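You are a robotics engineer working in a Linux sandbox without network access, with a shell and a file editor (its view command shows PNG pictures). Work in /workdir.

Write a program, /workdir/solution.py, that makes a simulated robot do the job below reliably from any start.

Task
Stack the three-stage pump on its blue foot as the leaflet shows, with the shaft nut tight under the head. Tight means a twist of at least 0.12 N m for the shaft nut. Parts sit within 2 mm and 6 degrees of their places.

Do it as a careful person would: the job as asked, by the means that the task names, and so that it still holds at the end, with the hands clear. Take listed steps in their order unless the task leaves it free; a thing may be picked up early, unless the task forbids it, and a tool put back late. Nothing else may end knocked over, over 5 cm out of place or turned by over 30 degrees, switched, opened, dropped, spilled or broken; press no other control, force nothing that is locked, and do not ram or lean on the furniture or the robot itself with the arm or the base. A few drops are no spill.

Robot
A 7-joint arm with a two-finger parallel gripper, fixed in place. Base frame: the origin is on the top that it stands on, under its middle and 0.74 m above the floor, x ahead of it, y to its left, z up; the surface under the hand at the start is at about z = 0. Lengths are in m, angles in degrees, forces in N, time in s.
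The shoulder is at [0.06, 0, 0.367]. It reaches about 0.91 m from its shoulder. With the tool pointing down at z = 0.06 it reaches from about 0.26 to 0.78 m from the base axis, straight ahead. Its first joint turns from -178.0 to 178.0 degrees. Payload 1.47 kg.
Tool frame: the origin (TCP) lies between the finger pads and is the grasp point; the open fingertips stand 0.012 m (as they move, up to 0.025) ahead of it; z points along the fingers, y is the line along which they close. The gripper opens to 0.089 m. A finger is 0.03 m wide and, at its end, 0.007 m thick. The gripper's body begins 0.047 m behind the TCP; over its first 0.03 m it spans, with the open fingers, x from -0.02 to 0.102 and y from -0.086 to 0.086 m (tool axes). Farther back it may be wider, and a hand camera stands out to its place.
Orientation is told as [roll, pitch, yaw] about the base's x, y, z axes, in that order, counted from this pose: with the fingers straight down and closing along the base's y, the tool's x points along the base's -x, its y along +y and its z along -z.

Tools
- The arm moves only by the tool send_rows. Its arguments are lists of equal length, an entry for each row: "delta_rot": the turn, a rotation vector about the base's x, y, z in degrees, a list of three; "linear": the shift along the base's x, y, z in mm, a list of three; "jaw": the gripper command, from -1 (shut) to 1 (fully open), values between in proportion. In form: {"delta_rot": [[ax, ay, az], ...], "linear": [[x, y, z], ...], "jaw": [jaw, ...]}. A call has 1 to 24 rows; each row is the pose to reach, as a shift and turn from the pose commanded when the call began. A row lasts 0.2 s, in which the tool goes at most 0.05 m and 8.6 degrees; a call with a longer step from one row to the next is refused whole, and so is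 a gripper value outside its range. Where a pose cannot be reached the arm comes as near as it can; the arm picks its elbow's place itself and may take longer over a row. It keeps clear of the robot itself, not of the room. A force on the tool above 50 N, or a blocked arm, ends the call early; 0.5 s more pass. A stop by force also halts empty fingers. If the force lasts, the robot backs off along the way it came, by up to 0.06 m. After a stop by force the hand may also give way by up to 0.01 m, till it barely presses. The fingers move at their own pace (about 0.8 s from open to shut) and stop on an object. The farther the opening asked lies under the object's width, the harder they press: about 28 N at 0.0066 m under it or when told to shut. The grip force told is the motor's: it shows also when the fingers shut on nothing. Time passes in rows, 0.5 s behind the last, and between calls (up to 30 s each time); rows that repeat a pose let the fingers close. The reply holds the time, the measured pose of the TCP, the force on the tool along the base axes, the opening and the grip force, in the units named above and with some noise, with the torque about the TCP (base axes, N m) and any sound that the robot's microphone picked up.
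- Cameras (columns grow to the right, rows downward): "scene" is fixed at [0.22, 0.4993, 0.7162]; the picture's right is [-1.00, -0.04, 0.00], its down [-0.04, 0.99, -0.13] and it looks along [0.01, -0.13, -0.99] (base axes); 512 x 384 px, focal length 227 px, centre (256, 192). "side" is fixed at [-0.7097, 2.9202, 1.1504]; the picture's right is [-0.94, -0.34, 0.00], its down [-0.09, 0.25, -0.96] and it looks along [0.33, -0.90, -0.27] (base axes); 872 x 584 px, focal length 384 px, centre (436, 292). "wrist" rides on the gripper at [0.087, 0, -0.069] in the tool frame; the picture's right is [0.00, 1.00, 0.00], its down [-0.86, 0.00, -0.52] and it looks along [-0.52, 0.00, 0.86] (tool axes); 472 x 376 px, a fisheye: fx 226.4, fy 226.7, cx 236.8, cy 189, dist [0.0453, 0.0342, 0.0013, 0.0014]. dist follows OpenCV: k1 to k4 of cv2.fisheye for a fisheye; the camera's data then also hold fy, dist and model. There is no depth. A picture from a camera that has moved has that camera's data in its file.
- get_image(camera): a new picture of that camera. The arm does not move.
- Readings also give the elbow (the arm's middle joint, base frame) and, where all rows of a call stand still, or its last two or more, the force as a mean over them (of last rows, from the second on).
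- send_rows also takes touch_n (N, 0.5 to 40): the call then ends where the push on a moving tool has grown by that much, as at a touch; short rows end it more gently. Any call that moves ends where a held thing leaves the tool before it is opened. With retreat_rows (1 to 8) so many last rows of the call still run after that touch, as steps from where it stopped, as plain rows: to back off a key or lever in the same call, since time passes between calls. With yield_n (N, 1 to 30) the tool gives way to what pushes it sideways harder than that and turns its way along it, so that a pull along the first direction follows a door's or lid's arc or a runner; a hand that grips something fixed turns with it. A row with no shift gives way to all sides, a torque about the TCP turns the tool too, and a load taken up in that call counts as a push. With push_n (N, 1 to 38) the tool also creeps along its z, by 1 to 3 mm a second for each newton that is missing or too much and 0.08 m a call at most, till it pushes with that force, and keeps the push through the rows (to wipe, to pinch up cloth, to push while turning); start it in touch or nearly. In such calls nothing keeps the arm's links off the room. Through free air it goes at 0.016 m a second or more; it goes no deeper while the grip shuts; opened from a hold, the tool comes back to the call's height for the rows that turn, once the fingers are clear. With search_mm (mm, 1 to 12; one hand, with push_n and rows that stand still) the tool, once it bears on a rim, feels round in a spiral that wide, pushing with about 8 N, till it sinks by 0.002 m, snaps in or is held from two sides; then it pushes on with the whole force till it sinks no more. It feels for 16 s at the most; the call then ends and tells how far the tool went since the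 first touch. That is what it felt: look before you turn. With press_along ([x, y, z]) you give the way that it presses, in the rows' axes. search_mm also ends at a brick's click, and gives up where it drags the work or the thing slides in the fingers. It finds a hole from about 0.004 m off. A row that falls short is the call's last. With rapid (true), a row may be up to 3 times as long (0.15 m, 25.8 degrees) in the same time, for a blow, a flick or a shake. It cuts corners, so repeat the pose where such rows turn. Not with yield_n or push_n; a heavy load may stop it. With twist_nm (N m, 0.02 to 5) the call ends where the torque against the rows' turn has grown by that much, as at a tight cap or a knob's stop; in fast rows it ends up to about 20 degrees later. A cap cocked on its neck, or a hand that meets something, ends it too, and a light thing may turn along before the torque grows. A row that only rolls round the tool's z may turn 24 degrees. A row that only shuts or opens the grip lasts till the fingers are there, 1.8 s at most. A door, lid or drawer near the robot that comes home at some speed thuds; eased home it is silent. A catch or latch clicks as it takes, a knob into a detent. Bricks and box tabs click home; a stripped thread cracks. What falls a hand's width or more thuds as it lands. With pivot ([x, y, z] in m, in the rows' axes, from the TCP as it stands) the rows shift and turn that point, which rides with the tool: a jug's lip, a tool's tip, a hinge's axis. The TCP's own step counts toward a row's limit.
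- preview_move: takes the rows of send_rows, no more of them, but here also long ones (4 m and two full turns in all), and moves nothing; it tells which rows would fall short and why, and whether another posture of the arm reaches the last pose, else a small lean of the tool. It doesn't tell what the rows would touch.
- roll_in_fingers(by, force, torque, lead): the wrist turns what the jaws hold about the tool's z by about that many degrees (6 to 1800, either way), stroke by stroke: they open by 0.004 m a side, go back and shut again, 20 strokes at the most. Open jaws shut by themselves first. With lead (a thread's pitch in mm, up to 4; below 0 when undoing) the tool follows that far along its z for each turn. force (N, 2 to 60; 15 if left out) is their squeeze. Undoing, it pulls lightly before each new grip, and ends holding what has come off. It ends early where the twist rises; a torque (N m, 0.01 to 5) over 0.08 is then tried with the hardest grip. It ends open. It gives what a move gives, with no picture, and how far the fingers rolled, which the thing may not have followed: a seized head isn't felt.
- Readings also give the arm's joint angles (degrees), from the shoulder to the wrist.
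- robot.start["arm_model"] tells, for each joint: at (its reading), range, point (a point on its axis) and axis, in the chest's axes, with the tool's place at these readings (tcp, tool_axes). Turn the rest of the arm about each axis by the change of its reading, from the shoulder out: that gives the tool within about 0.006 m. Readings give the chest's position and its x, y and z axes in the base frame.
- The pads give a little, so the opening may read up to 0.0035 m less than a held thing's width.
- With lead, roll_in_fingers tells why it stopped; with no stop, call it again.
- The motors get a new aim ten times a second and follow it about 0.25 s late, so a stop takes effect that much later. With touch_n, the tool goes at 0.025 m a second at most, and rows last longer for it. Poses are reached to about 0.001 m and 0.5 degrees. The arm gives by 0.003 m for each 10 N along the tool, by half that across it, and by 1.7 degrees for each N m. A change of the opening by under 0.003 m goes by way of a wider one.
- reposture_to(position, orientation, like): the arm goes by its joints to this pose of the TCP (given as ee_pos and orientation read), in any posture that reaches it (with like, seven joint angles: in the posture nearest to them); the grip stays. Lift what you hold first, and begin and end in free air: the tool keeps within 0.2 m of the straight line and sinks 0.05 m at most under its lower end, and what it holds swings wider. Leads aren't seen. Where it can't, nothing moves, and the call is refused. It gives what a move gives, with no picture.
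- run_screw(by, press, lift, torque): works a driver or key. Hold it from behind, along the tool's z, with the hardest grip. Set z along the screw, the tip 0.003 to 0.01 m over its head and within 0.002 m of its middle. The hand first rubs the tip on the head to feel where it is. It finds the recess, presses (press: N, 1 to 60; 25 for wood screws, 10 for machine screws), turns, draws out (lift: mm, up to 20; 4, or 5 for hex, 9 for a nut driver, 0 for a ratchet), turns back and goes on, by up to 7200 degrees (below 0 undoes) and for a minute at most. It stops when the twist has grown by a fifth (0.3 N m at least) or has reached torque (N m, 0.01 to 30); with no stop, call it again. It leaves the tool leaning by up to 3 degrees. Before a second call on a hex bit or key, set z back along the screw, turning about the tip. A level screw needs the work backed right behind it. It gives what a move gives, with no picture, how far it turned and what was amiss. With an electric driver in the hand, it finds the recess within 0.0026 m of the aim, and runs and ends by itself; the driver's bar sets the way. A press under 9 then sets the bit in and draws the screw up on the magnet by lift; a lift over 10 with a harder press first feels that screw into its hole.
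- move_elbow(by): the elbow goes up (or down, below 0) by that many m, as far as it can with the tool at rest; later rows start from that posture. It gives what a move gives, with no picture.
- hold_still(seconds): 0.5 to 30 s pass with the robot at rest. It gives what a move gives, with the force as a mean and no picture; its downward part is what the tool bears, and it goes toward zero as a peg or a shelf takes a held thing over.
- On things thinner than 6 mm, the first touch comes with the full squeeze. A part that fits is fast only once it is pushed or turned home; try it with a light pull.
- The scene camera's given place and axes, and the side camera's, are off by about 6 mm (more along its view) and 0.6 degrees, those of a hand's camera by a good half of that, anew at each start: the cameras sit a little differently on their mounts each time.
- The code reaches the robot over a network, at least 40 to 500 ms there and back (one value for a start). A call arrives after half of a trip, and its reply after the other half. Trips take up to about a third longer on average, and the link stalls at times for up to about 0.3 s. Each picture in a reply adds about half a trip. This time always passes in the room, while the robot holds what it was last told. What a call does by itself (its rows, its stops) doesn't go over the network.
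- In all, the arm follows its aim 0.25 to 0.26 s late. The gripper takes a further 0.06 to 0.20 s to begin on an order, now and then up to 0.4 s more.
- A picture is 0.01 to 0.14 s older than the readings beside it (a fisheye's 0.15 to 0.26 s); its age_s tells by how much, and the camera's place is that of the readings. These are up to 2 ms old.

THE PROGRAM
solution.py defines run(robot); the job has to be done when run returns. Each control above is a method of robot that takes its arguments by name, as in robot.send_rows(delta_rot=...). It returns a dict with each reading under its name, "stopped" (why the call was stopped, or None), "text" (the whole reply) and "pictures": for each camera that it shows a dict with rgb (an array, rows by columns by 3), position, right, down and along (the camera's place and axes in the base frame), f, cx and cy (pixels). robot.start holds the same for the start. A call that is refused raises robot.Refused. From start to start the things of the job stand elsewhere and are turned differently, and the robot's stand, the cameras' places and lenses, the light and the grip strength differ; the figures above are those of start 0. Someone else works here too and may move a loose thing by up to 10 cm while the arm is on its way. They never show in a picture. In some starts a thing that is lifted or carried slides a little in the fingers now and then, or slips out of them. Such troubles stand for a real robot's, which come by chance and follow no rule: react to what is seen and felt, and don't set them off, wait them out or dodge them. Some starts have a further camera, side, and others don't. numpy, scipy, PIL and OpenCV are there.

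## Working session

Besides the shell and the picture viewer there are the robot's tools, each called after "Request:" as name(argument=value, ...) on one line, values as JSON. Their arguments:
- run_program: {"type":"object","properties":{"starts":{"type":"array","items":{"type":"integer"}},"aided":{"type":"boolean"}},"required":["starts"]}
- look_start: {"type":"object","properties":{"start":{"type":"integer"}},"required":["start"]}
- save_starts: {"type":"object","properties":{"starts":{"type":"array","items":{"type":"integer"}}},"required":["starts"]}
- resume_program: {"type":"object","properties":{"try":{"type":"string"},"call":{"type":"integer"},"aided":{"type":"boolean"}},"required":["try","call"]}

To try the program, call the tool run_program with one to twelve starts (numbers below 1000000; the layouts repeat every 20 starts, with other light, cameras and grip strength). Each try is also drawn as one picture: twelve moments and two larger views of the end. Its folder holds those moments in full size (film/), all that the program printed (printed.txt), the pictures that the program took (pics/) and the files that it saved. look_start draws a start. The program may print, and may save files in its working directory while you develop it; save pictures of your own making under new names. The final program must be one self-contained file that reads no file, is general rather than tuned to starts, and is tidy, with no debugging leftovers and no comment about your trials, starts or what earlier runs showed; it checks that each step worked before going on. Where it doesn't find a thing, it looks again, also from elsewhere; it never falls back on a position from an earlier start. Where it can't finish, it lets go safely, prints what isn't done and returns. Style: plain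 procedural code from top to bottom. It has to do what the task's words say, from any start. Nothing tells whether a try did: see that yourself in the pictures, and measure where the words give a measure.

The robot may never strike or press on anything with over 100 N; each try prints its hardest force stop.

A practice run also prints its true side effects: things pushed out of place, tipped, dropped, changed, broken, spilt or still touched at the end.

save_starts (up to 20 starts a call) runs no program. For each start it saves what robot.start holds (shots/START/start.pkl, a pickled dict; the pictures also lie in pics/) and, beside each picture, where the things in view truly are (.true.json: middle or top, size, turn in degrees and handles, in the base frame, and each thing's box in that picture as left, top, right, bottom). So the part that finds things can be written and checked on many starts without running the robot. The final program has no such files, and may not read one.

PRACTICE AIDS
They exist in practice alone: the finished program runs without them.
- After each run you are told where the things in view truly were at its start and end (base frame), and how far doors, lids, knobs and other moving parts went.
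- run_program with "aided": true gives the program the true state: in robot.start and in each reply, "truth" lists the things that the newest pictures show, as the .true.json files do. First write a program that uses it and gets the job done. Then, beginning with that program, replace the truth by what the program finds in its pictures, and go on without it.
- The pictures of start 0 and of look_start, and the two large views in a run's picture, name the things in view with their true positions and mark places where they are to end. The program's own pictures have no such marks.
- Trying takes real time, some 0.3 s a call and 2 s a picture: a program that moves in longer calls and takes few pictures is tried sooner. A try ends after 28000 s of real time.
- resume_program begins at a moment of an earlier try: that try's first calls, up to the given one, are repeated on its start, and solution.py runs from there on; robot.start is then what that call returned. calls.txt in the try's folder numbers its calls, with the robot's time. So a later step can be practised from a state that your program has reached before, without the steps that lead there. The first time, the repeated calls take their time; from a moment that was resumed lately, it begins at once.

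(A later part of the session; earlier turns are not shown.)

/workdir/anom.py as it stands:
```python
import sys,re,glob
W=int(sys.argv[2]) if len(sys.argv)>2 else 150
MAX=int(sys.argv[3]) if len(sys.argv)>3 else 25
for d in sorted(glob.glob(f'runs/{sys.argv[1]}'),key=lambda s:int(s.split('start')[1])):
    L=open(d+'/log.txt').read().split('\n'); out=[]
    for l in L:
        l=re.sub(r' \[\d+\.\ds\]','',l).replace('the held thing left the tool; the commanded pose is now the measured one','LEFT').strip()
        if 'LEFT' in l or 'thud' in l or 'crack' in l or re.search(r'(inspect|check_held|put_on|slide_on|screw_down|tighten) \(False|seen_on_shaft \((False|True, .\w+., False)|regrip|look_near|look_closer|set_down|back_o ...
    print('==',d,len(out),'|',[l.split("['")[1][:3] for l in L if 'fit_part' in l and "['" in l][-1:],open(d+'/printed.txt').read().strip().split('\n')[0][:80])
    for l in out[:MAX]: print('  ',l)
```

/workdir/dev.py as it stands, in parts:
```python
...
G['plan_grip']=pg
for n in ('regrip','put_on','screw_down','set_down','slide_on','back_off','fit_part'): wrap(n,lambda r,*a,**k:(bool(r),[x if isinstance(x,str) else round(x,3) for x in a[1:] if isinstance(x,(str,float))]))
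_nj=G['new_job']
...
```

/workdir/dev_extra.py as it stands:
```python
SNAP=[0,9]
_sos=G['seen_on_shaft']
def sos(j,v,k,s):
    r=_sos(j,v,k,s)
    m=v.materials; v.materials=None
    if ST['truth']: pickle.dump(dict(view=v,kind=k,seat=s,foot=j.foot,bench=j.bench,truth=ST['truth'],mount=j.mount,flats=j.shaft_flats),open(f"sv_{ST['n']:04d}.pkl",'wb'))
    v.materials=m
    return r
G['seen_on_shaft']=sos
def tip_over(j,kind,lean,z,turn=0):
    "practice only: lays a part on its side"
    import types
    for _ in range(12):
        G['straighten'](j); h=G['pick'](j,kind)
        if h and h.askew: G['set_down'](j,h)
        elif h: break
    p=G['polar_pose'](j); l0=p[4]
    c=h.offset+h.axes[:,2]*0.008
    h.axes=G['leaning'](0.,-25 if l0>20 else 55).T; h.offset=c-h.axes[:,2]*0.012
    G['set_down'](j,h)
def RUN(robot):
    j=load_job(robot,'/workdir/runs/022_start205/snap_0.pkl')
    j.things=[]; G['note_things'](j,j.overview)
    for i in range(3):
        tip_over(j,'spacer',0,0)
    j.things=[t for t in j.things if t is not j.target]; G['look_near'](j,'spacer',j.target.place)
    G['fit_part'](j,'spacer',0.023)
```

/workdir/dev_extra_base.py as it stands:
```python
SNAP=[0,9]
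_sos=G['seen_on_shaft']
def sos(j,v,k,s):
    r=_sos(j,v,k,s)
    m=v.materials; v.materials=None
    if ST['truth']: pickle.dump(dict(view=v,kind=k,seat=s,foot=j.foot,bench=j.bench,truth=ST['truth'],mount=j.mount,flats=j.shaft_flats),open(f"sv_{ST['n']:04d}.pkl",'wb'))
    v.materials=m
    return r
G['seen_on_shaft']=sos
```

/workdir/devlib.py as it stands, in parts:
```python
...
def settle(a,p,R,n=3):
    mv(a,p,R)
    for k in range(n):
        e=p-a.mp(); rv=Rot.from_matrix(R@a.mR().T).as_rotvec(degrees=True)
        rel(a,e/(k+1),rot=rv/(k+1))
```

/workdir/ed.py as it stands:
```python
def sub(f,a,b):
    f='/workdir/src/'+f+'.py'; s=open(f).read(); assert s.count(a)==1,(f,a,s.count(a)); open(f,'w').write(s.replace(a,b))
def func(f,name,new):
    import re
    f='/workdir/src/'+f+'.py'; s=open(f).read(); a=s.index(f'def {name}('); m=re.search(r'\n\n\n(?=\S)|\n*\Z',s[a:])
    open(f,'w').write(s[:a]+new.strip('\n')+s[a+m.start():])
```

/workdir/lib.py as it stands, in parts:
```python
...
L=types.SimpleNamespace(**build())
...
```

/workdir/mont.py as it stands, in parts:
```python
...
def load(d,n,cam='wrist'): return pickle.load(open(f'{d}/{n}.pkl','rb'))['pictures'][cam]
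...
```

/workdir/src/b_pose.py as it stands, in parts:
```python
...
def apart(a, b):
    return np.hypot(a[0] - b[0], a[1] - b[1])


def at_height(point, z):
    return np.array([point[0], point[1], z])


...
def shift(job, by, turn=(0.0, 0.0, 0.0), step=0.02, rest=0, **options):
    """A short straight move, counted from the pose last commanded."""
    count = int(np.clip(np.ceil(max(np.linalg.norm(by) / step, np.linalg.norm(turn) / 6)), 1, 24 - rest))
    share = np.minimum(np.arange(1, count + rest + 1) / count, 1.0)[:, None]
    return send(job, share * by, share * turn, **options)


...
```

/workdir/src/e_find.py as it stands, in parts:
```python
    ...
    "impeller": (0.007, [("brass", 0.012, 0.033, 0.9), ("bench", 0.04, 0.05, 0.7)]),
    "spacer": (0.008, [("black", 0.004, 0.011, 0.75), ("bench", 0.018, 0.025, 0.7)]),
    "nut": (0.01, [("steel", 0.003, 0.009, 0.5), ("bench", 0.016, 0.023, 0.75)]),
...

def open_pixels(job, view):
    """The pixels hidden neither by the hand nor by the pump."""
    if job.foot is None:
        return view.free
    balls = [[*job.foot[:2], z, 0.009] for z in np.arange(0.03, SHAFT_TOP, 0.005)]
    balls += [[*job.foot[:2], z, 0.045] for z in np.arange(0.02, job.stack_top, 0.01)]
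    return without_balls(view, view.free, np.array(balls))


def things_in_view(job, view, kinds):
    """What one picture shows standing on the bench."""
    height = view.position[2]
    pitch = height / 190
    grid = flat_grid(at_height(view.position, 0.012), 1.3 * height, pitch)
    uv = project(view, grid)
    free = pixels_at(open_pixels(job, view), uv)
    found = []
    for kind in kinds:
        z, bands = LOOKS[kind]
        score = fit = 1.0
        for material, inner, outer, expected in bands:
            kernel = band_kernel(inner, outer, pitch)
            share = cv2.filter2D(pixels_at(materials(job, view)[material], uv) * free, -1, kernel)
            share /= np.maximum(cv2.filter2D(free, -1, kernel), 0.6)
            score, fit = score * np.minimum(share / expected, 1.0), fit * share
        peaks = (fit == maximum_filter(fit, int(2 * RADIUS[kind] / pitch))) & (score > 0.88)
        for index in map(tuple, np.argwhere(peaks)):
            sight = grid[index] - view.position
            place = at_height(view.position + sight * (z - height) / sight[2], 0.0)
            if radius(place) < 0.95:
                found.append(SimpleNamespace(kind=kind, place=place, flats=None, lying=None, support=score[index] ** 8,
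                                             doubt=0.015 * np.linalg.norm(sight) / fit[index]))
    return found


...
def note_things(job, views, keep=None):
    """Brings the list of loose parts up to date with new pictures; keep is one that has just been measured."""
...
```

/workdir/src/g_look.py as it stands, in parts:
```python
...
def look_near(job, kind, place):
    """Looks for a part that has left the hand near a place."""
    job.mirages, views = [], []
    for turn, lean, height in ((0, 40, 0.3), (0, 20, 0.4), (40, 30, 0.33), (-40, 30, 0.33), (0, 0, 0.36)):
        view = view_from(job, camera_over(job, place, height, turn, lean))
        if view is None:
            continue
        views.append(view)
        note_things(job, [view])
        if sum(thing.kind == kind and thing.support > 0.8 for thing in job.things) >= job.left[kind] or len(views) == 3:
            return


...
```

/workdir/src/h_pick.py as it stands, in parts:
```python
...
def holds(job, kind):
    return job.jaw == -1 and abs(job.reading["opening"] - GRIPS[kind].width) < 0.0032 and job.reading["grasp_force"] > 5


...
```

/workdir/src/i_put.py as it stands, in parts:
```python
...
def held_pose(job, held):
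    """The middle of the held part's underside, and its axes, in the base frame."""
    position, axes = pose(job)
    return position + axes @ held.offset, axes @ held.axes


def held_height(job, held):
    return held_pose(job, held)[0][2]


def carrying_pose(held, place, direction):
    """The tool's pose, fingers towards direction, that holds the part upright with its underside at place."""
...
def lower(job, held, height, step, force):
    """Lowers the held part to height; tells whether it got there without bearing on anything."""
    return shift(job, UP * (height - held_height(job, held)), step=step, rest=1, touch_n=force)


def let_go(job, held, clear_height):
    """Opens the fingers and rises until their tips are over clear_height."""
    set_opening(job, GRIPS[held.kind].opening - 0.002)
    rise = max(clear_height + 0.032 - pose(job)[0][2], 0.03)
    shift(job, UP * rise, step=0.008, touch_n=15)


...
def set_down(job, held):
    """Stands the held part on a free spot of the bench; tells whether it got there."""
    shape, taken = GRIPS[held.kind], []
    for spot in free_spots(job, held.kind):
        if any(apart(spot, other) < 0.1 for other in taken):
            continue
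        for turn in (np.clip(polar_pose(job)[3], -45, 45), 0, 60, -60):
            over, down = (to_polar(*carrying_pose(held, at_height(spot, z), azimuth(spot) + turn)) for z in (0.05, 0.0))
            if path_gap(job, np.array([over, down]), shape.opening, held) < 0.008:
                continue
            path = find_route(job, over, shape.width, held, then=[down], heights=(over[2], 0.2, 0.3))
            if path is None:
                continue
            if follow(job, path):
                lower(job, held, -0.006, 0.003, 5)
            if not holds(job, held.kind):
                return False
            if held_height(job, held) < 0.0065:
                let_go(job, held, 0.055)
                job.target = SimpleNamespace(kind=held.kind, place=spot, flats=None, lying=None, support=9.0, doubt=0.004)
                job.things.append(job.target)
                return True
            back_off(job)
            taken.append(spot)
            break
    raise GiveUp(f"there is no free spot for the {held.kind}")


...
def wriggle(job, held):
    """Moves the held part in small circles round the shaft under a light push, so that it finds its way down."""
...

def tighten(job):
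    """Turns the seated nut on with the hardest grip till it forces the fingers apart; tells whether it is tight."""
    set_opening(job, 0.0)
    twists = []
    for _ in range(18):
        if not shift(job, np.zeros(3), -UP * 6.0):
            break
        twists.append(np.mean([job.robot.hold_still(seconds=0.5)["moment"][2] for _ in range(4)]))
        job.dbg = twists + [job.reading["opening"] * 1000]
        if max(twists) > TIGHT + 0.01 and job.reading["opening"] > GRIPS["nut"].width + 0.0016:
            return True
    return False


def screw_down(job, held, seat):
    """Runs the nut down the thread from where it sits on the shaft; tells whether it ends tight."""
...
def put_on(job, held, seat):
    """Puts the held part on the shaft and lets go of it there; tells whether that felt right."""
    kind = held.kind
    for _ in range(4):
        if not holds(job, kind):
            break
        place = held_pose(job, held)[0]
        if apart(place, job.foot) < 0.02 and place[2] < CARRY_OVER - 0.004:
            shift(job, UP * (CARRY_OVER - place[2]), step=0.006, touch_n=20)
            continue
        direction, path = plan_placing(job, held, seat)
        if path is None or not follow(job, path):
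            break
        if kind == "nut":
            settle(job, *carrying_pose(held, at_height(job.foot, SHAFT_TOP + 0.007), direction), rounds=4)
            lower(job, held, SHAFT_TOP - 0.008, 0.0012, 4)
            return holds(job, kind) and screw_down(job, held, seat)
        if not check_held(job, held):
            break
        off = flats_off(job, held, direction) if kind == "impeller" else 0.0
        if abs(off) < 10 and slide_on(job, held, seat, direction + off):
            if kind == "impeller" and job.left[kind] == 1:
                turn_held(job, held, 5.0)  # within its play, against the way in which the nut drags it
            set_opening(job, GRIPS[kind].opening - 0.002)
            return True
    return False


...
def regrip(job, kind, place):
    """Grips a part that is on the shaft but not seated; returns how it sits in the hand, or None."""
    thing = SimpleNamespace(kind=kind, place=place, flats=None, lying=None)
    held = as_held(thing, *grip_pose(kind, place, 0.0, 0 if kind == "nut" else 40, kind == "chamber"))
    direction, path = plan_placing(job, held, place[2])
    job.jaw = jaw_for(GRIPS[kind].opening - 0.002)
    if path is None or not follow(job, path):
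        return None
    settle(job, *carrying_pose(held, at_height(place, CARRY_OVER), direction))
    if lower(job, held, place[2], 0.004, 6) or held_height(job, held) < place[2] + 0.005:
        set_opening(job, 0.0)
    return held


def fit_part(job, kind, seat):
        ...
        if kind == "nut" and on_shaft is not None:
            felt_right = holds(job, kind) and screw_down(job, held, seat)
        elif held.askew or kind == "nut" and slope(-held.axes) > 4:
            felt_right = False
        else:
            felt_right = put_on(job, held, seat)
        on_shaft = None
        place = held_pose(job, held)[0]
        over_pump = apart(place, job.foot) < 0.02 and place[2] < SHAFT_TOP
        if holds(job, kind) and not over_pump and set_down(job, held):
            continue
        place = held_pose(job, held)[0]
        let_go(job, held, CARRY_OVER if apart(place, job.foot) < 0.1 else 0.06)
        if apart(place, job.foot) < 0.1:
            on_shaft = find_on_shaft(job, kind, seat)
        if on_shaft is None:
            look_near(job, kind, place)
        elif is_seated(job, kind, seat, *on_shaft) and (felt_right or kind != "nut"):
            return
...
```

View /workdir/tmp/m.png

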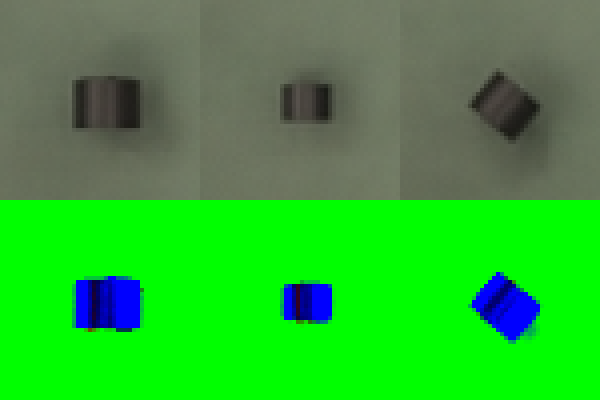

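```bash
cd /workdir; python3 - <<'E'
from ed import *
sub('e_find','''("black", 0.004, 0.011, 0.75)''','''("black", 0.004, 0.011, 0.62)''')
sub('e_find','''                found.append(SimpleNamespace(kind=kind, place=place, flats=None, lying=None, support=score[index] ** 8,
                                             doubt=0.015 * np.linalg.norm(sight) / fit[index]))
''','''                found.append(loose_part(kind, place, support=score[index] ** 8 * share[index] ** 4,
                                        doubt=0.015 * np.linalg.norm(sight) / fit[index]))
''')
sub('e_find','''def open_pixels(''','''def loose_part(kind, place, support=9.0, doubt=0.004):
    """A part with the middle of its footprint, how much evidence there is for it and how far off it may be."""
    return SimpleNamespace(kind=kind, place=place, flats=None, lying=None, support=support, doubt=doubt)


def open_pixels(''')
sub('i_put','SimpleNamespace(kind=held.kind, place=spot, flats=None, lying=None, support=9.0, doubt=0.004)','loose_part(held.kind, spot)')
sub('i_put','SimpleNamespace(kind=kind, place=place, flats=None, lying=None)','loose_part(kind, place)')
sub('g_look','thing.support > 0.8','thing.support > 0.5')
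E
cat > t_x.py <<'E'
from lib import *
import collections
for r in sorted(glob.glob('runs/022_start*')):
    j,n=pickle.load(open(r+'/snap_0.pkl','rb')); true=j.things+([L.loose_part('impeller',np.array([.486,.147,0]))] if '205' in r else [])
    j.things=[]; j.left={k:99 for k in j.left}; L.note_things(j,j.overview)
    ok=lambda t,ts:any(o.kind==t.kind and L.apart(o.place,t.place)<0.035 for o in ts)
    print(r[-3:],'weak',[(t.kind[:3],round(float(t.support),1)) for t in j.things if ok(t,true) and t.support<4],'false',[(t.kind[:3],round(float(t.support),1)) for t in j.things if not ok(t,true)][:6],'miss',[t.kind for t in true if not ok(t,j.things)])
E
python3 t_x.py
```

```text
202 weak [] false [('nut', 0.5), ('nut', 0.3), ('spa', 0.1), ('spa', 0.1)] miss []
203 weak [('cha', 2.8)] false [('nut', 0.4), ('nut', 0.4), ('spa', 0.2), ('nut', 0.1), ('spa', 0.1)] miss []
204 weak [] false [('nut', 0.2)] miss []
205 weak [('cha', 2.8)] false [('nut', 0.4), ('spa', 0.3), ('spa', 0.1)] miss []
206 weak [] false [('cha', 0.6)] miss []
207 weak [('cha', 3.8)] false [('nut', 0.3), ('spa', 0.2), ('nut', 0.2), ('nut', 0.1), ('nut', 0.1), ('nut', 0.1)] miss []
216 weak [('spa', 3.8), ('spa', 0.1)] false [('spa', 10.9), ('nut', 0.4), ('nut', 0.4), ('nut', 0.3), ('spa', 0.2), ('spa', 0.2)] miss []
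217 weak [('cha', 3.6)] false [('cha', 0.3), ('nut', 0.2), ('cha', 0.1), ('spa', 0.1), ('spa', 0.1)] miss []
218 weak [('cha', 2.7)] false [('cha', 0.3), ('cha', 0.3), ('nut', 0.1), ('nut', 0.1), ('spa', 0.1)] miss []
219 weak [('cha', 2.8)] false [('nut', 0.3), ('spa', 0.3), ('nut', 0.1), ('spa', 0.1), ('spa', 0.1)] miss []
```

```bash
cd /workdir; grep -h "lower.*'for', 124.0" runs/02[0-6]*/log.txt | sed 's/.*124.0, //' | tr '\n' ' '; python3 - <<'E'
from ed import *
sub('i_put','''            settle(job, *carrying_pose(held, at_height(job.foot, SHAFT_TOP + 0.007), direction), rounds=4)
            lower(job, held, SHAFT_TOP - 0.008, 0.0012, 4)
            return holds(job, kind) and screw_down(job, held, seat)
''','''            return start_nut(job, held, direction) and screw_down(job, held, seat)
''')
sub('i_put','''def tighten(job):''','''def start_nut(job, held, direction):
    """Lowers the nut onto the shaft; tells whether it has sunk over the tip to the thread's start."""
    settle(job, *carrying_pose(held, at_height(job.foot, SHAFT_TOP + 0.007), direction), rounds=4)
    lower(job, held, SHAFT_TOP - 0.008, 0.0012, 4)
    for _ in range(2):
        if holds(job, "nut") and held_height(job, held) > SHAFT_TOP - 0.0022:
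            wriggle(job, held)
    return holds(job, "nut") and held_height(job, held) <= SHAFT_TOP - 0.0022


def tighten(job):''')
sub('i_put','''        over_pump = apart(place, job.foot) < 0.02 and place[2] < SHAFT_TOP
        if holds(job, kind) and not over_pump and set_down(job, held):
''','''        threaded = apart(place, job.foot) < 0.02 and place[2] < SHAFT_TOP - 0.0045
        if holds(job, kind) and not threaded and set_down(job, held):
''')
E
sed -n '/^def fit_part/,$p' src/i_put.py; cp dev_extra_base.py dev_extra.py; sed -i "s/'regrip','put_on'/'start_nut','regrip','put_on'/" dev.py; sed -i 's/screw_down|tighten/screw_down|start_nut|tighten/' anom.py
```

```text
[0.5, 0.4, 128.0]) [1.3, 0.3, 128.1]) [-0.1, -0.8, 128.2]) [-0.1, -0.5, 128.0]) [-0.6, 0.3, 132.0]) [0.1, 0.5, 127.7]) [1.3, 0.3, 128.1]) [-0.4, -0.2, 132.3]) [-0.3, 0.3, 127.8]) [0.8, 0.6, 128.0]) [0.2, 0.2, 128.2]) [0.3, 0.2, 127.7]) [0.7, 1.0, 127.8]) [-1.8, -0.6, 132.2]) [0.2, -1.1, 127.9]) [0.8, 0.6, 128.2]) [0.6, -0.2, 128.1]) [0.2, 0.5, 128.1]) [0.2, -0.0, 128.2]) [0.2, 0.9, 128.1]) [0.5, 0.9, 127.8]) [-0.1, 0.6, 127.7]) def fit_part(job, kind, seat):
    """Gets one part onto its seat, taking it up again from wherever it ends until it is seen there."""
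    on_shaft = None
    for _ in range(16):
        straighten(job)
        held = pick(job, kind) if on_shaft is None else regrip(job, kind, on_shaft[0])
        if held is None:
            continue
        if kind == "nut" and on_shaft is not None:
            felt_right = holds(job, kind) and screw_down(job, held, seat)
        elif held.askew or kind == "nut" and slope(-held.axes) > 4:
            felt_right = False
        else:
            felt_right = put_on(job, held, seat)
        on_shaft = None
        place = held_pose(job, held)[0]
        threaded = apart(place, job.foot) < 0.02 and place[2] < SHAFT_TOP - 0.0045
        if holds(job, kind) and not threaded and set_down(job, held):
            continue
        place = held_pose(job, held)[0]
        let_go(job, held, CARRY_OVER if apart(place, job.foot) < 0.1 else 0.06)
        if apart(place, job.foot) < 0.1:
            on_shaft = find_on_shaft(job, kind, seat)
        if on_shaft is None:
            look_near(job, kind, place)
        elif is_seated(job, kind, seat, *on_shaft) and (felt_right or kind != "nut"):
            return
    raise GiveUp(f"the {kind} could not be put on")
```

```bash
cd /workdir; python3 - <<'E'
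from ed import *
sub('i_put','''        place = held_pose(job, held)[0]
        if apart(place, job.foot) < 0.02 and place[2] < CARRY_OVER - 0.004:
            shift(job, UP * (CARRY_OVER - place[2]), step=0.006, touch_n=20)
            continue
''','''        if not lift_off_shaft(job, held):
            continue
''')
sub('i_put','''def let_go(''','''def lift_off_shaft(job, held):
    """Raises a held part that is round the shaft; tells whether it is clear of it."""
    place = held_pose(job, held)[0]
    if apart(place, job.foot) > 0.02 or place[2] > CARRY_OVER - 0.004:
        return True
    return shift(job, UP * (CARRY_OVER - place[2]), step=0.006, touch_n=20)


def let_go(''')
sub('i_put','''        if holds(job, kind) and not threaded and set_down(job, held):''','''        if holds(job, kind) and not threaded and lift_off_shaft(job, held) and set_down(job, held):''')
sub('i_put','''    kind = held.kind
    for _ in range(4):''','''    kind = held.kind
    for _ in range(3):''')
E
```

```text
(no output)
```

Request:
run_program(starts=[400,401,402,403,404,405,406,407,408,409,410,411], aided=true)

```text
start 400: the program crashed; ended at 0 s after 0 calls; force stops 0; side effects: none; picture: runs/029_start400/film.png
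truly, at the start (base frame, m): shaft spacer middle [0.441, 0.343, 0.008], turned -147.0 degrees; stage chamber middle [0.149, 0.392, 0.019], turned -137.0 degrees; stage impeller middle [0.484, 0.272, 0.008], turned 98.0 degrees; shaft spacer middle [0.348, 0.634, 0.008], turned 90.0 degrees; stage chamber middle [0.475, 0.578, 0.019], turned 128.0 degrees; stage impeller middle [0.278, -0.054, 0.008], turned -73.0 degrees; shaft spacer middle [0.404, 0.4, 0.008], turned 31.0 degrees; stage chamber middle [0.31, 0.408, 0.019], turned -153.0 degrees; stage impeller middle [0.457, 0.152, 0.008], turned -159.0 degrees; pump head middle [0.192, 0.127, 0.019], turned 67.0 degrees; shaft nut middle [0.362, -0.077, 0.008], turned -78.0 degrees; leaflet middle [0.648, 0.286, 0.133], turned -92.0 degrees
truly, at the end (base frame, m): shaft spacer middle [0.441, 0.343, 0.008], turned -147.0 degrees; stage chamber middle [0.149, 0.392, 0.019], turned -137.0 degrees; stage impeller middle [0.484, 0.272, 0.008], turned 98.0 degrees; shaft spacer middle [0.348, 0.634, 0.008], turned 90.0 degrees; stage chamber middle [0.475, 0.578, 0.019], turned 128.0 degrees; stage impeller middle [0.278, -0.054, 0.008], turned -73.0 degrees; shaft spacer middle [0.404, 0.4, 0.008], turned 31.0 degrees; stage chamber middle [0.31, 0.408, 0.019], turned -153.0 degrees; stage impeller middle [0.457, 0.152, 0.008], turned -159.0 degrees; pump head middle [0.192, 0.127, 0.019], turned 67.0 degrees; shaft nut middle [0.362, -0.077, 0.008], turned -78.0 degrees; leaflet middle [0.648, 0.286, 0.133], turned -92.0 degrees
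Traceback (most recent call last):
  File "<string>", line 98, in run
  File "all.py", line 1454, in run
    survey(job)
    ~~~~~~^^^^^
  File "<string>", line 47, in g
  File "all.py", line 828, in survey
    views += sweep(job, reach, lean, azimuths)
             ~~~~~^^^^^^^^^^^^^^^^^^^^^^^^^^^^
  File "all.py", line 816, in sweep
    path = find_route(job, goal, job.reading["opening"])
  File "all.py", line 775, in find_route
    ends = min(path_gap(job, end[None], opening, held) for end in (start, goal))
  File "all.py", line 775, in <genexpr>
    ends = min(path_gap(job, end[None], opening, held) for end in (start, goal))
               ~~~~~~~~^^^^^^^^^^^^^^^^^^^^^^^^^^^^^^^
  File "all.py", line 721, in path_gap
    return min(room_gap(job, balls, but), pump_gap(job, balls), (behind_fingers[:, 2] - behind_fingers[:, 3]).min())
                                          ~~~~~~~~^^^^^^^^^^^^
  File "all.py", line 689, in pump_gap
    plate = polytope_gap(box(job.foot, job.foot_turn, 0.066, 0.066, -1.0, 0.012), balls[:, :3]) - balls[:, 3]
                         ~~~^^^^^^^^^^^^^^^^^^^^^^^^^^^^^^^^^^^^^^^^^^^^^^^^^^^^
  File "all.py", line 671, in box
    return faces([(normal, at_height(centre, 0.0) + normal * half) for normal, half in sides]
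                           ~~~~~~~~~^^^^^^^^^^^^^
  File "all.py", line 61, in at_height
    return np.array([point[0], point[1], z])
                     ~~~~~^^^
TypeError: 'NoneType' object is not subscriptable

start 401: the program ran to its end; ended at 988 s after 552 calls; force stops 0; side effects: none; picture: runs/029_start401/film.png
truly, at the start (base frame, m): shaft spacer middle [0.311, -0.272, 0.008], turned -7.0 degrees; stage chamber middle [0.16, -0.548, 0.019], turned 90.0 degrees; stage impeller middle [0.381, -0.375, 0.008], turned 83.0 degrees; shaft spacer middle [0.301, -0.468, 0.008], turned -143.0 degrees; stage chamber middle [0.2, -0.759, 0.019], turned -98.0 degrees; stage impeller middle [0.156, -0.437, 0.008], turned -73.0 degrees; shaft spacer middle [0.362, -0.215, 0.008], turned 111.0 degrees; stage chamber middle [0.339, -0.626, 0.019], turned 106.0 degrees; stage impeller middle [0.331, 0.092, 0.008], turned -92.0 degrees; pump head middle [0.219, 0.03, 0.019], turned 82.0 degrees; shaft nut middle [0.358, -0.502, 0.008], turned -133.0 degrees; leaflet middle [-0.045, -0.458, 0.133], turned 93.0 degrees
truly, at the end (base frame, m): stage chamber middle [0.27, -0.365, 0.047], turned 99.0 degrees; stage impeller middle [0.27, -0.365, 0.079], turned 87.0 degrees; stage chamber middle [0.271, -0.366, 0.111], turned -78.0 degrees; stage impeller middle [0.27, -0.365, 0.047], turned -31.0 degrees; stage chamber middle [0.271, -0.365, 0.079], turned 110.0 degrees; stage impeller middle [0.27, -0.365, 0.111], turned -150.0 degrees; pump head middle [0.219, 0.03, 0.019], turned 82.0 degrees; shaft nut middle [0.27, -0.365, 0.126], turned -179.0 degrees; leaflet middle [-0.045, -0.458, 0.133], turned 93.0 degrees
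Stopped: there is no way to look at the pump. Not put on: nut, head.
calls 552 previews 49

start 402: the program ran to its end; ended at 791 s after 480 calls; force stops 0; side effects: none; picture: runs/029_start402/film.png
truly, at the start (base frame, m): shaft spacer middle [0.466, 0.015, 0.008], turned 20.0 degrees; stage chamber middle [0.49, 0.115, 0.019], turned -42.0 degrees; stage impeller middle [0.42, -0.275, 0.008], turned -76.0 degrees; shaft spacer middle [0.419, 0.048, 0.008], turned 122.0 degrees; stage chamber middle [0.417, 0.238, 0.019], turned 31.0 degrees; stage impeller middle [0.65, 0.009, 0.008], turned 1.0 degrees; shaft spacer middle [0.609, 0.091, 0.008], turned 30.0 degrees; stage chamber middle [0.284, -0.115, 0.019], turned 161.0 degrees; stage impeller middle [0.715, -0.102, 0.008], turned -149.0 degrees; pump head middle [0.6, -0.427, 0.019], turned 94.0 degrees; shaft nut middle [0.546, -0.261, 0.008], turned -98.0 degrees
truly, at the end (base frame, m): stage chamber middle [0.541, -0.074, 0.047], turned -64.0 degrees; stage chamber middle [0.541, -0.075, 0.079], turned -11.0 degrees; stage chamber middle [0.541, -0.075, 0.111], turned -149.0 degrees; stage impeller middle [0.541, -0.074, 0.111], turned -163.0 degrees; pump head middle [0.541, -0.074, 0.143], turned 122.0 degrees; shaft nut middle [0.541, -0.074, 0.126], turned -126.0 degrees; leaflet middle [0.728, 0.177, 0.133], turned -47.0 degrees
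calls 480 previews 58

start 403: the program ran to its end; ended at 750 s after 445 calls; force stops 0; side effects: none; picture: runs/029_start403/film.png
truly, at the start (base frame, m): shaft spacer middle [0.591, 0.16, 0.008], turned -77.0 degrees; stage chamber middle [0.275, 0.346, 0.019], turned -54.0 degrees; stage impeller middle [0.487, 0.141, 0.008], turned -153.0 degrees; shaft spacer middle [0.274, 0.498, 0.008], turned -169.0 degrees; stage chamber middle [0.079, 0.307, 0.019], turned 125.0 degrees; stage impeller middle [0.449, 0.46, 0.008], turned 82.0 degrees; shaft spacer middle [0.727, 0.257, 0.008], turned 118.0 degrees; stage chamber middle [0.306, 0.108, 0.019], turned 109.0 degrees; stage impeller middle [0.65, 0.289, 0.008], turned -90.0 degrees; pump head middle [0.748, 0.436, 0.019], turned 118.0 degrees; shaft nut middle [0.613, 0.216, 0.008], turned 147.0 degrees
truly, at the end (base frame, m): stage chamber middle [0.435, 0.33, 0.047], turned -73.0 degrees; stage impeller middle [0.435, 0.33, 0.079], turned -122.0 degrees; stage chamber middle [0.436, 0.33, 0.111], turned 36.0 degrees; stage chamber middle [0.436, 0.33, 0.079], turned 116.0 degrees; stage impeller middle [0.435, 0.33, 0.111], turned -58.0 degrees; pump head middle [0.435, 0.33, 0.143], turned 126.0 degrees; shaft nut middle [0.435, 0.33, 0.126], turned 160.0 degrees; leaflet middle [0.498, 0.633, 0.133], turned -2.0 degrees
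calls 445 previews 70

start 404: the program ran to its end; ended at 890 s after 466 calls; force stops 0; side effects: none; picture: runs/029_start404/film.png
truly, at the start (base frame, m): shaft spacer middle [0.64, 0.41, 0.008], turned -16.0 degrees; stage chamber middle [0.278, 0.351, 0.019], turned 156.0 degrees; stage impeller middle [0.616, 0.157, 0.008], turned -106.0 degrees; shaft spacer middle [0.179, 0.339, 0.008], turned -120.0 degrees; stage chamber middle [0.065, 0.414, 0.019], turned -17.0 degrees; stage impeller middle [0.547, 0.309, 0.008], turned -85.0 degrees; shaft spacer middle [0.595, 0.432, 0.008], turned -179.0 degrees; stage chamber middle [0.379, 0.114, 0.019], turned 50.0 degrees; stage impeller middle [0.667, 0.273, 0.008], turned -110.0 degrees; pump head middle [0.774, 0.441, 0.019], turned -86.0 degrees; shaft nut middle [0.477, 0.204, 0.008], turned 169.0 degrees
truly, at the end (base frame, m): stage chamber middle [0.435, 0.33, 0.047], turned 138.0 degrees; stage chamber middle [0.436, 0.33, 0.111], turned -77.0 degrees; stage impeller middle [0.435, 0.33, 0.111], turned -120.0 degrees; stage chamber middle [0.436, 0.33, 0.079], turned 72.0 degrees; pump head middle [0.435, 0.329, 0.143], turned -77.0 degrees; shaft nut middle [0.435, 0.33, 0.126], turned 160.0 degrees; leaflet middle [0.487, 0.595, 0.133], turned 3.0 degrees
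calls 466 previews 54

start 405: the program crashed; ended at 0 s after 0 calls; force stops 0; side effects: none; picture: runs/029_start405/film.png
truly, at the start (base frame, m): shaft spacer middle [0.553, 0.28, 0.008], turned -36.0 degrees; stage chamber middle [0.238, 0.275, 0.019], turned -155.0 degrees; stage impeller middle [0.486, 0.147, 0.008], turned -106.0 degrees; shaft spacer middle [0.418, 0.463, 0.008], turned -91.0 degrees; stage chamber middle [0.034, 0.303, 0.019], turned 73.0 degrees; stage impeller middle [0.742, 0.397, 0.008], turned 157.0 degrees; shaft spacer middle [0.482, 0.219, 0.008], turned -166.0 degrees; stage chamber middle [0.363, 0.17, 0.019], turned 88.0 degrees; stage impeller middle [0.564, 0.448, 0.008], turned -98.0 degrees; pump head middle [0.779, 0.168, 0.019], turned -85.0 degrees; shaft nut middle [0.346, 0.433, 0.008], turned -147.0 degrees
truly, at the end (base frame, m): shaft spacer middle [0.553, 0.28, 0.008], turned -36.0 degrees; stage chamber middle [0.238, 0.275, 0.019], turned -155.0 degrees; stage impeller middle [0.486, 0.147, 0.008], turned -106.0 degrees; shaft spacer middle [0.418, 0.463, 0.008], turned -91.0 degrees; stage chamber middle [0.034, 0.303, 0.019], turned 73.0 degrees; stage impeller middle [0.742, 0.397, 0.008], turned 157.0 degrees; shaft spacer middle [0.482, 0.219, 0.008], turned -166.0 degrees; stage chamber middle [0.363, 0.17, 0.019], turned 88.0 degrees; stage impeller middle [0.564, 0.448, 0.008], turned -98.0 degrees; pump head middle [0.779, 0.168, 0.019], turned -85.0 degrees; shaft nut middle [0.346, 0.433, 0.008], turned -147.0 degrees
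Traceback (most recent call last):
  File "<string>", line 98, in run
  File "all.py", line 1454, in run
    survey(job)
    ~~~~~~^^^^^
  File "<string>", line 47, in g
  File "all.py", line 828, in survey
    views += sweep(job, reach, lean, azimuths)
             ~~~~~^^^^^^^^^^^^^^^^^^^^^^^^^^^^
  File "all.py", line 816, in sweep
    path = find_route(job, goal, job.reading["opening"])
  File "all.py", line 775, in find_route
    ends = min(path_gap(job, end[None], opening, held) for end in (start, goal))
  File "all.py", line 775, in <genexpr>
    ends = min(path_gap(job, end[None], opening, held) for end in (start, goal))
               ~~~~~~~~^^^^^^^^^^^^^^^^^^^^^^^^^^^^^^^
  File "all.py", line 721, in path_gap
    return min(room_gap(job, balls, but), pump_gap(job, balls), (behind_fingers[:, 2] - behind_fingers[:, 3]).min())
                                          ~~~~~~~~^^^^^^^^^^^^
  File "all.py", line 689, in pump_gap
    plate = polytope_gap(box(job.foot, job.foot_turn, 0.066, 0.066, -1.0, 0.012), balls[:, :3]) - balls[:, 3]
                         ~~~^^^^^^^^^^^^^^^^^^^^^^^^^^^^^^^^^^^^^^^^^^^^^^^^^^^^
  File "all.py", line 671, in box
    return faces([(normal, at_height(centre, 0.0) + normal * half) for normal, half in sides]
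                           ~~~~~~~~~^^^^^^^^^^^^^
  File "all.py", line 61, in at_height
    return np.array([point[0], point[1], z])
                     ~~~~~^^^
TypeError: 'NoneType' object is not subscriptable

start 406: the program ran to its end; ended at 785 s after 449 calls; force stops 0; side effects: none; picture: runs/029_start406/film.png
truly, at the start (base frame, m): shaft spacer middle [0.447, 0.138, 0.008], turned 164.0 degrees; stage chamber middle [0.53, 0.085, 0.019], turned 141.0 degrees; stage impeller middle [0.48, -0.347, 0.008], turned -49.0 degrees; shaft spacer middle [0.418, 0.063, 0.008], turned -89.0 degrees; stage chamber middle [0.269, 0.126, 0.019], turned 120.0 degrees; stage impeller middle [0.755, -0.158, 0.008], turned 83.0 degrees; shaft spacer middle [0.653, -0.108, 0.008], turned 176.0 degrees; stage chamber middle [0.383, -0.224, 0.019], turned 108.0 degrees; stage impeller middle [0.579, -0.181, 0.008], turned -27.0 degrees; pump head middle [0.629, -0.299, 0.019], turned 145.0 degrees; shaft nut middle [0.322, 0.01, 0.008], turned 121.0 degrees
truly, at the end (base frame, m): stage chamber middle [0.471, -0.074, 0.047], turned 119.0 degrees; stage chamber middle [0.47, -0.074, 0.111], turned 119.0 degrees; stage impeller middle [0.47, -0.074, 0.111], turned 75.0 degrees; stage chamber middle [0.471, -0.075, 0.079], turned 145.0 degrees; pump head middle [0.47, -0.074, 0.143], turned 160.0 degrees; shaft nut middle [0.47, -0.074, 0.126], turned 108.0 degrees
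calls 449 previews 62

start 407: the program ran to its end; ended at 985 s after 473 calls; force stops 0; side effects: none; picture: runs/029_start407/film.png
truly, at the start (base frame, m): shaft spacer middle [0.319, -0.732, 0.008], turned -177.0 degrees; stage chamber middle [0.172, -0.64, 0.019], turned 174.0 degrees; stage impeller middle [0.302, -0.109, 0.008], turned -145.0 degrees; shaft spacer middle [0.132, -0.466, 0.008], turned 77.0 degrees; stage chamber middle [0.205, -0.785, 0.019], turned 176.0 degrees; stage impeller middle [0.141, -0.219, 0.008], turned -178.0 degrees; shaft spacer middle [0.273, -0.333, 0.008], turned -11.0 degrees; stage chamber middle [0.338, -0.617, 0.019], turned 85.0 degrees; stage impeller middle [0.422, -0.38, 0.008], turned -59.0 degrees; pump head middle [0.437, -0.115, 0.019], turned -113.0 degrees; shaft nut middle [0.37, -0.273, 0.008], turned -159.0 degrees; leaflet middle [-0.028, -0.449, 0.133], turned 95.0 degrees
truly, at the end (base frame, m): stage chamber middle [0.27, -0.465, 0.079], turned -171.0 degrees; stage impeller middle [0.27, -0.465, 0.079], turned -151.0 degrees; stage chamber middle [0.27, -0.465, 0.111], turned -170.0 degrees; stage impeller middle [0.27, -0.465, 0.111], turned -88.0 degrees; stage chamber middle [0.27, -0.465, 0.047], turned 84.0 degrees; stage impeller middle [0.27, -0.465, 0.047], turned -90.0 degrees; pump head middle [0.27, -0.465, 0.143], turned -163.0 degrees; shaft nut middle [0.27, -0.465, 0.126], turned 175.0 degrees; leaflet middle [-0.028, -0.449, 0.133], turned 95.0 degrees
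calls 473 previews 61

start 408: the program ran to its end; ended at 889 s after 510 calls; force stops 0; side effects: none; picture: runs/029_start408/film.png
truly, at the start (base frame, m): shaft spacer middle [0.482, 0.427, 0.008], turned 89.0 degrees; stage chamber middle [0.297, 0.41, 0.019], turned 103.0 degrees; stage impeller middle [0.416, 0.138, 0.008], turned -34.0 degrees; shaft spacer middle [0.673, 0.284, 0.008], turned -1.0 degrees; stage chamber middle [0.172, 0.454, 0.019], turned -84.0 degrees; stage impeller middle [0.596, 0.222, 0.008], turned -176.0 degrees; shaft spacer middle [0.692, 0.161, 0.008], turned -29.0 degrees; stage chamber middle [0.172, 0.195, 0.019], turned 67.0 degrees; stage impeller middle [0.766, 0.265, 0.008], turned 171.0 degrees; pump head middle [0.768, 0.432, 0.019], turned -24.0 degrees; shaft nut middle [0.558, 0.374, 0.008], turned 129.0 degrees; leaflet middle [0.512, 0.635, 0.133], turned -5.0 degrees
truly, at the end (base frame, m): stage chamber middle [0.435, 0.33, 0.047], turned 84.0 degrees; stage chamber middle [0.435, 0.33, 0.079], turned -121.0 degrees; stage chamber middle [0.436, 0.329, 0.111], turned 5.0 degrees; stage impeller middle [0.435, 0.33, 0.111], turned 58.0 degrees; pump head middle [0.436, 0.329, 0.143], turned -15.0 degrees; shaft nut middle [0.435, 0.33, 0.126], turned 103.0 degrees; leaflet middle [0.512, 0.635, 0.133], turned -5.0 degrees
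calls 510 previews 65

start 409: the program ran to its end; ended at 944 s after 501 calls; force stops 0; side effects: none; picture: runs/029_start409/film.png
truly, at the start (base frame, m): shaft spacer middle [0.549, 0.264, 0.008], turned -108.0 degrees; stage chamber middle [0.301, 0.407, 0.019], turned 6.0 degrees; stage impeller middle [0.446, 0.16, 0.008], turned -33.0 degrees; shaft spacer middle [0.556, 0.363, 0.008], turned 119.0 degrees; stage chamber middle [0.142, 0.381, 0.019], turned 97.0 degrees; stage impeller middle [0.648, 0.506, 0.008], turned -132.0 degrees; shaft spacer middle [0.325, 0.196, 0.008], turned -65.0 degrees; stage chamber middle [0.195, 0.26, 0.019], turned 0.0 degrees; stage impeller middle [0.754, 0.401, 0.008], turned 98.0 degrees; pump head middle [0.67, 0.269, 0.019], turned 52.0 degrees; shaft nut middle [0.379, 0.43, 0.008], turned -106.0 degrees; leaflet middle [0.341, 0.628, 0.133], turned 5.0 degrees
truly, at the end (base frame, m): stage chamber middle [0.435, 0.33, 0.047], turned -13.0 degrees; stage impeller middle [0.435, 0.33, 0.047], turned 0.0 degrees; stage chamber middle [0.435, 0.33, 0.111], turned 63.0 degrees; stage chamber middle [0.435, 0.329, 0.079], turned -19.0 degrees; stage impeller middle [0.435, 0.33, 0.111], turned 121.0 degrees; pump head middle [0.436, 0.33, 0.143], turned 71.0 degrees; shaft nut middle [0.435, 0.33, 0.126], turned -139.0 degrees; leaflet middle [0.341, 0.628, 0.133], turned 5.0 degrees
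calls 501 previews 62

start 410: the program ran to its end; ended at 861 s after 473 calls; force stops 0; side effects: none; picture: runs/029_start410/film.png
truly, at the start (base frame, m): shaft spacer middle [0.351, 0.275, 0.008], turned 133.0 degrees; stage chamber middle [0.253, -0.112, 0.019], turned 143.0 degrees; stage impeller middle [0.314, -0.236, 0.008], turned -111.0 degrees; shaft spacer middle [0.472, 0.154, 0.008], turned -9.0 degrees; stage chamber middle [0.349, 0.448, 0.019], turned 76.0 degrees; stage impeller middle [0.557, -0.006, 0.008], turned -130.0 degrees; shaft spacer middle [0.277, 0.128, 0.008], turned -67.0 degrees; stage chamber middle [0.178, 0.252, 0.019], turned -10.0 degrees; stage impeller middle [0.733, -0.068, 0.008], turned -10.0 degrees; pump head middle [0.576, -0.259, 0.019], turned -51.0 degrees; shaft nut middle [0.603, 0.068, 0.008], turned -179.0 degrees
truly, at the end (base frame, m): stage chamber middle [0.4, 0.068, 0.079], turned 140.0 degrees; stage chamber middle [0.4, 0.068, 0.047], turned 31.0 degrees; stage chamber middle [0.4, 0.068, 0.111], turned -80.0 degrees; stage impeller middle [0.399, 0.067, 0.111], turned 15.0 degrees; pump head middle [0.4, 0.067, 0.143], turned -13.0 degrees; shaft nut middle [0.399, 0.067, 0.126], turned 131.0 degrees
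calls 473 previews 62

start 411: the program ran to its end; ended at 914 s after 462 calls; force stops 0; side effects: none; picture: runs/029_start411/film.png
truly, at the start (base frame, m): shaft spacer middle [0.235, -0.046, 0.008], turned -4.0 degrees; stage chamber middle [0.461, 0.131, 0.019], turned -163.0 degrees; stage impeller middle [0.594, 0.06, 0.008], turned 63.0 degrees; shaft spacer middle [0.385, 0.064, 0.008], turned 150.0 degrees; stage chamber middle [0.224, 0.181, 0.019], turned 85.0 degrees; stage impeller middle [0.614, -0.125, 0.008], turned -87.0 degrees; shaft spacer middle [0.526, -0.308, 0.008], turned 139.0 degrees; stage chamber middle [0.333, -0.017, 0.019], turned -59.0 degrees; stage impeller middle [0.726, -0.226, 0.008], turned -78.0 degrees; pump head middle [0.558, -0.399, 0.019], turned -62.0 degrees; shaft nut middle [0.446, -0.15, 0.008], turned -128.0 degrees
truly, at the end (base frame, m): stage chamber middle [0.505, -0.039, 0.047], turned 175.0 degrees; stage impeller middle [0.506, -0.039, 0.047], turned 75.0 degrees; stage chamber middle [0.506, -0.039, 0.111], turned -12.0 degrees; stage chamber middle [0.505, -0.039, 0.079], turned -42.0 degrees; stage impeller middle [0.506, -0.039, 0.111], turned -42.0 degrees; pump head middle [0.506, -0.039, 0.143], turned -28.0 degrees; shaft nut middle [0.506, -0.039, 0.126], turned -125.0 degrees; leaflet middle [0.744, 0.16, 0.133], turned -40.0 degrees
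calls 462 previews 58
```

```bash
cd /workdir; python3 anom.py '029_start*' 170 14 | grep -v 'inspect (False'
```

```text
== runs/029_start400 0 | [] Traceback (most recent call last):
== runs/029_start401 7 | ['imp'] Stopped: there is no way to look at the pump. Not put on: nut, head.
   #109 t172 slide_on (False, [0.028, (-60.006)])
   #110 t177 plan_placing None
   #110 t177 put_on (False, [0.028])
   #115 t188 set_down (True, [])
   #486 t896 tighten (False, [0.07, 0.13, 0.12, 0.09, 0.1, 0.06, -0.0, 0.0, -0.05, -0.08, -0.1, 0.13, 0.1, 0.08, 0.11, 0.11, 0.02, -0.01, 19.6])
   #552 t988 back_off (False, [])
== runs/029_start402 0 | ['hea'] calls 480 previews 58
== runs/029_start403 0 | ['hea'] calls 445 previews 70
== runs/029_start404 5 | ['hea'] calls 466 previews 54
   #286 t485 put_on (False, [0.092])
   #292 t492 look_near [('cha', 0.034, 0.397, 1.0), ([0.435, 0.33, 0.047], 0), ([0.031, 0.399, 0.019], 0), ([0.435, 0.33, 0.079], 0)]
   #425 row 8: LEFT [] [624.1, 311.5, 102.3] [0.3, 0.0, -0.2] 0.0
   #425 t830 put_on (False, [0.124])
   #431 t838 look_near [('hea', 0.752, 0.393, 1.0), ([0.754, 0.395, 0.019], 0)]
== runs/029_start405 0 | [] Traceback (most recent call last):
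== runs/029_start406 3 | ['hea'] calls 449 previews 62
   #181 row 9: LEFT [] [400.7, -151.5, 190.0] [0.5, 0.1, -0.8] 0.0001
   #181 t273 put_on (False, [0.06])
   #187 t279 look_near [('cha', 0.25, 0.145, 6.1), ('cha', 0.395, -0.197, 1.0), ([0.471, -0.074, 0.047], 0), ([0.269, 0.126, 0.019], 0), ([0.397, -0.198, 0.019], 0)]
== runs/029_start407 0 | ['hea'] calls 473 previews 61
== runs/029_start408 12 | ['hea'] calls 510 previews 65
   #157 row 15: LEFT [('heard', 'thud')] [430.7, 322.1, 178.3] [0.6, -0.2, -0.6] 0.0
   #157 t239 put_on (False, [0.055])
   #163 t245 seen_on_shaft (False, 'spacer', False, [0.04, 0.0], [0.0, 0.0, 72.0], 0, [])
   #167 t248 look_near [('spa', 0.483, 0.426, 12.9), ('spa', 0.542, 0.271, 1.0), ([0.482, 0.427, 0.008], 0), ([0.54, 0.273, 0.011], 90)]
   #306 t471 set_down (True, [])
   #332 t505 plan_grip None
   #336 t510 look_closer [('imp', 0.764, 0.264, 16.1), ('nut', 0.556, 0.378, 14.8), ('hea', 0.769, 0.429, 8.7), ('cha', 0.173, 0.195, 7.0)]
   #388 row 15: LEFT [('heard', 'thud')] [487.7, 244.7, 185.0] [0.4, -1.9, -1.0] 0.0001
   #388 t589 put_on (False, [0.103])
   #394 t595 seen_on_shaft (False, 'impeller', False, [0.31, 0.0], [0.0, 0.0, 3.2], (0.5), [])
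   #398 t598 look_near [('imp', 0.57, 0.269, 1.0), ([0.435, 0.33, 0.047], 0), ([0.435, 0.33, 0.079], 0), ([0.57, 0.27, 0.008], 0)]
== runs/029_start409 7 | ['hea'] calls 501 previews 62
   #123 t200 put_on (False, [0.039])
   #129 t207 look_near [('imp', 0.748, 0.398, 9.0), ('imp', 0.646, 0.501, 7.8), ('imp', 0.445, 0.159, 1.0), ([0.446, 0.159, 0.008], 0), ([0.648, 0.506, 0.008], 0), ([0.754, 
   #276 t453 put_on (False, [0.087])
   #282 t461 look_near [('spa', 0.562, 0.368, 1.0), ([0.435, 0.33, 0.031], 0), ([0.562, 0.368, 0.008], 0), ([0.435, 0.33, 0.063], 0)]
   #297 row 11: LEFT [] [534.7, 357.7, 156.5] [1.4, 1.1, 4.6] 0.0
   #297 t488 put_on (False, [0.087])
   #303 t494 look_near [('spa', 0.544, 0.361, 1.0), ([0.435, 0.33, 0.031], 0), ([0.543, 0.361, 0.008], 0), ([0.435, 0.33, 0.063], 0)]
== runs/029_start410 6 | ['hea'] calls 473 previews 62
   #377 t578 start_nut (False, [(11.275)])
   #377 t578 put_on (False, [0.119])
   #382 row 8: LEFT [] [464.1, -108.0, 72.6] [-0.3, 0.7, 0.2] 0.0002
   #382 t589 back_off (False, [])
   #385 t595 set_down (False, [])
   #391 t604 look_near [('nut', 0.462, -0.106, 0.6), ([0.464, -0.108, 0.008], 0)]
== runs/029_start411 5 | ['hea'] calls 462 previews 58
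   #156 t277 put_on (False, [0.055])
   #162 t285 look_near [('spa', 0.237, -0.046, 8.6), ('spa', 0.535, -0.31, 1.0), ([0.235, -0.046, 0.008], 0), ([0.506, -0.039, 0.031], 0), ([0.533, -0.311, 0.008], 0)]
   #344 row 8: LEFT [] [607.9, -132.9, 96.7] [0.8, -0.8, 2.2] 0.0
   #344 t591 put_on (False, [0.103])
   #350 t599 look_near [('imp', 0.713, -0.204, 1.0), ([0.506, -0.039, 0.047], 0), ([0.506, -0.039, 0.079], 0), ([0.714, -0.204, 0.008], 0)]
```

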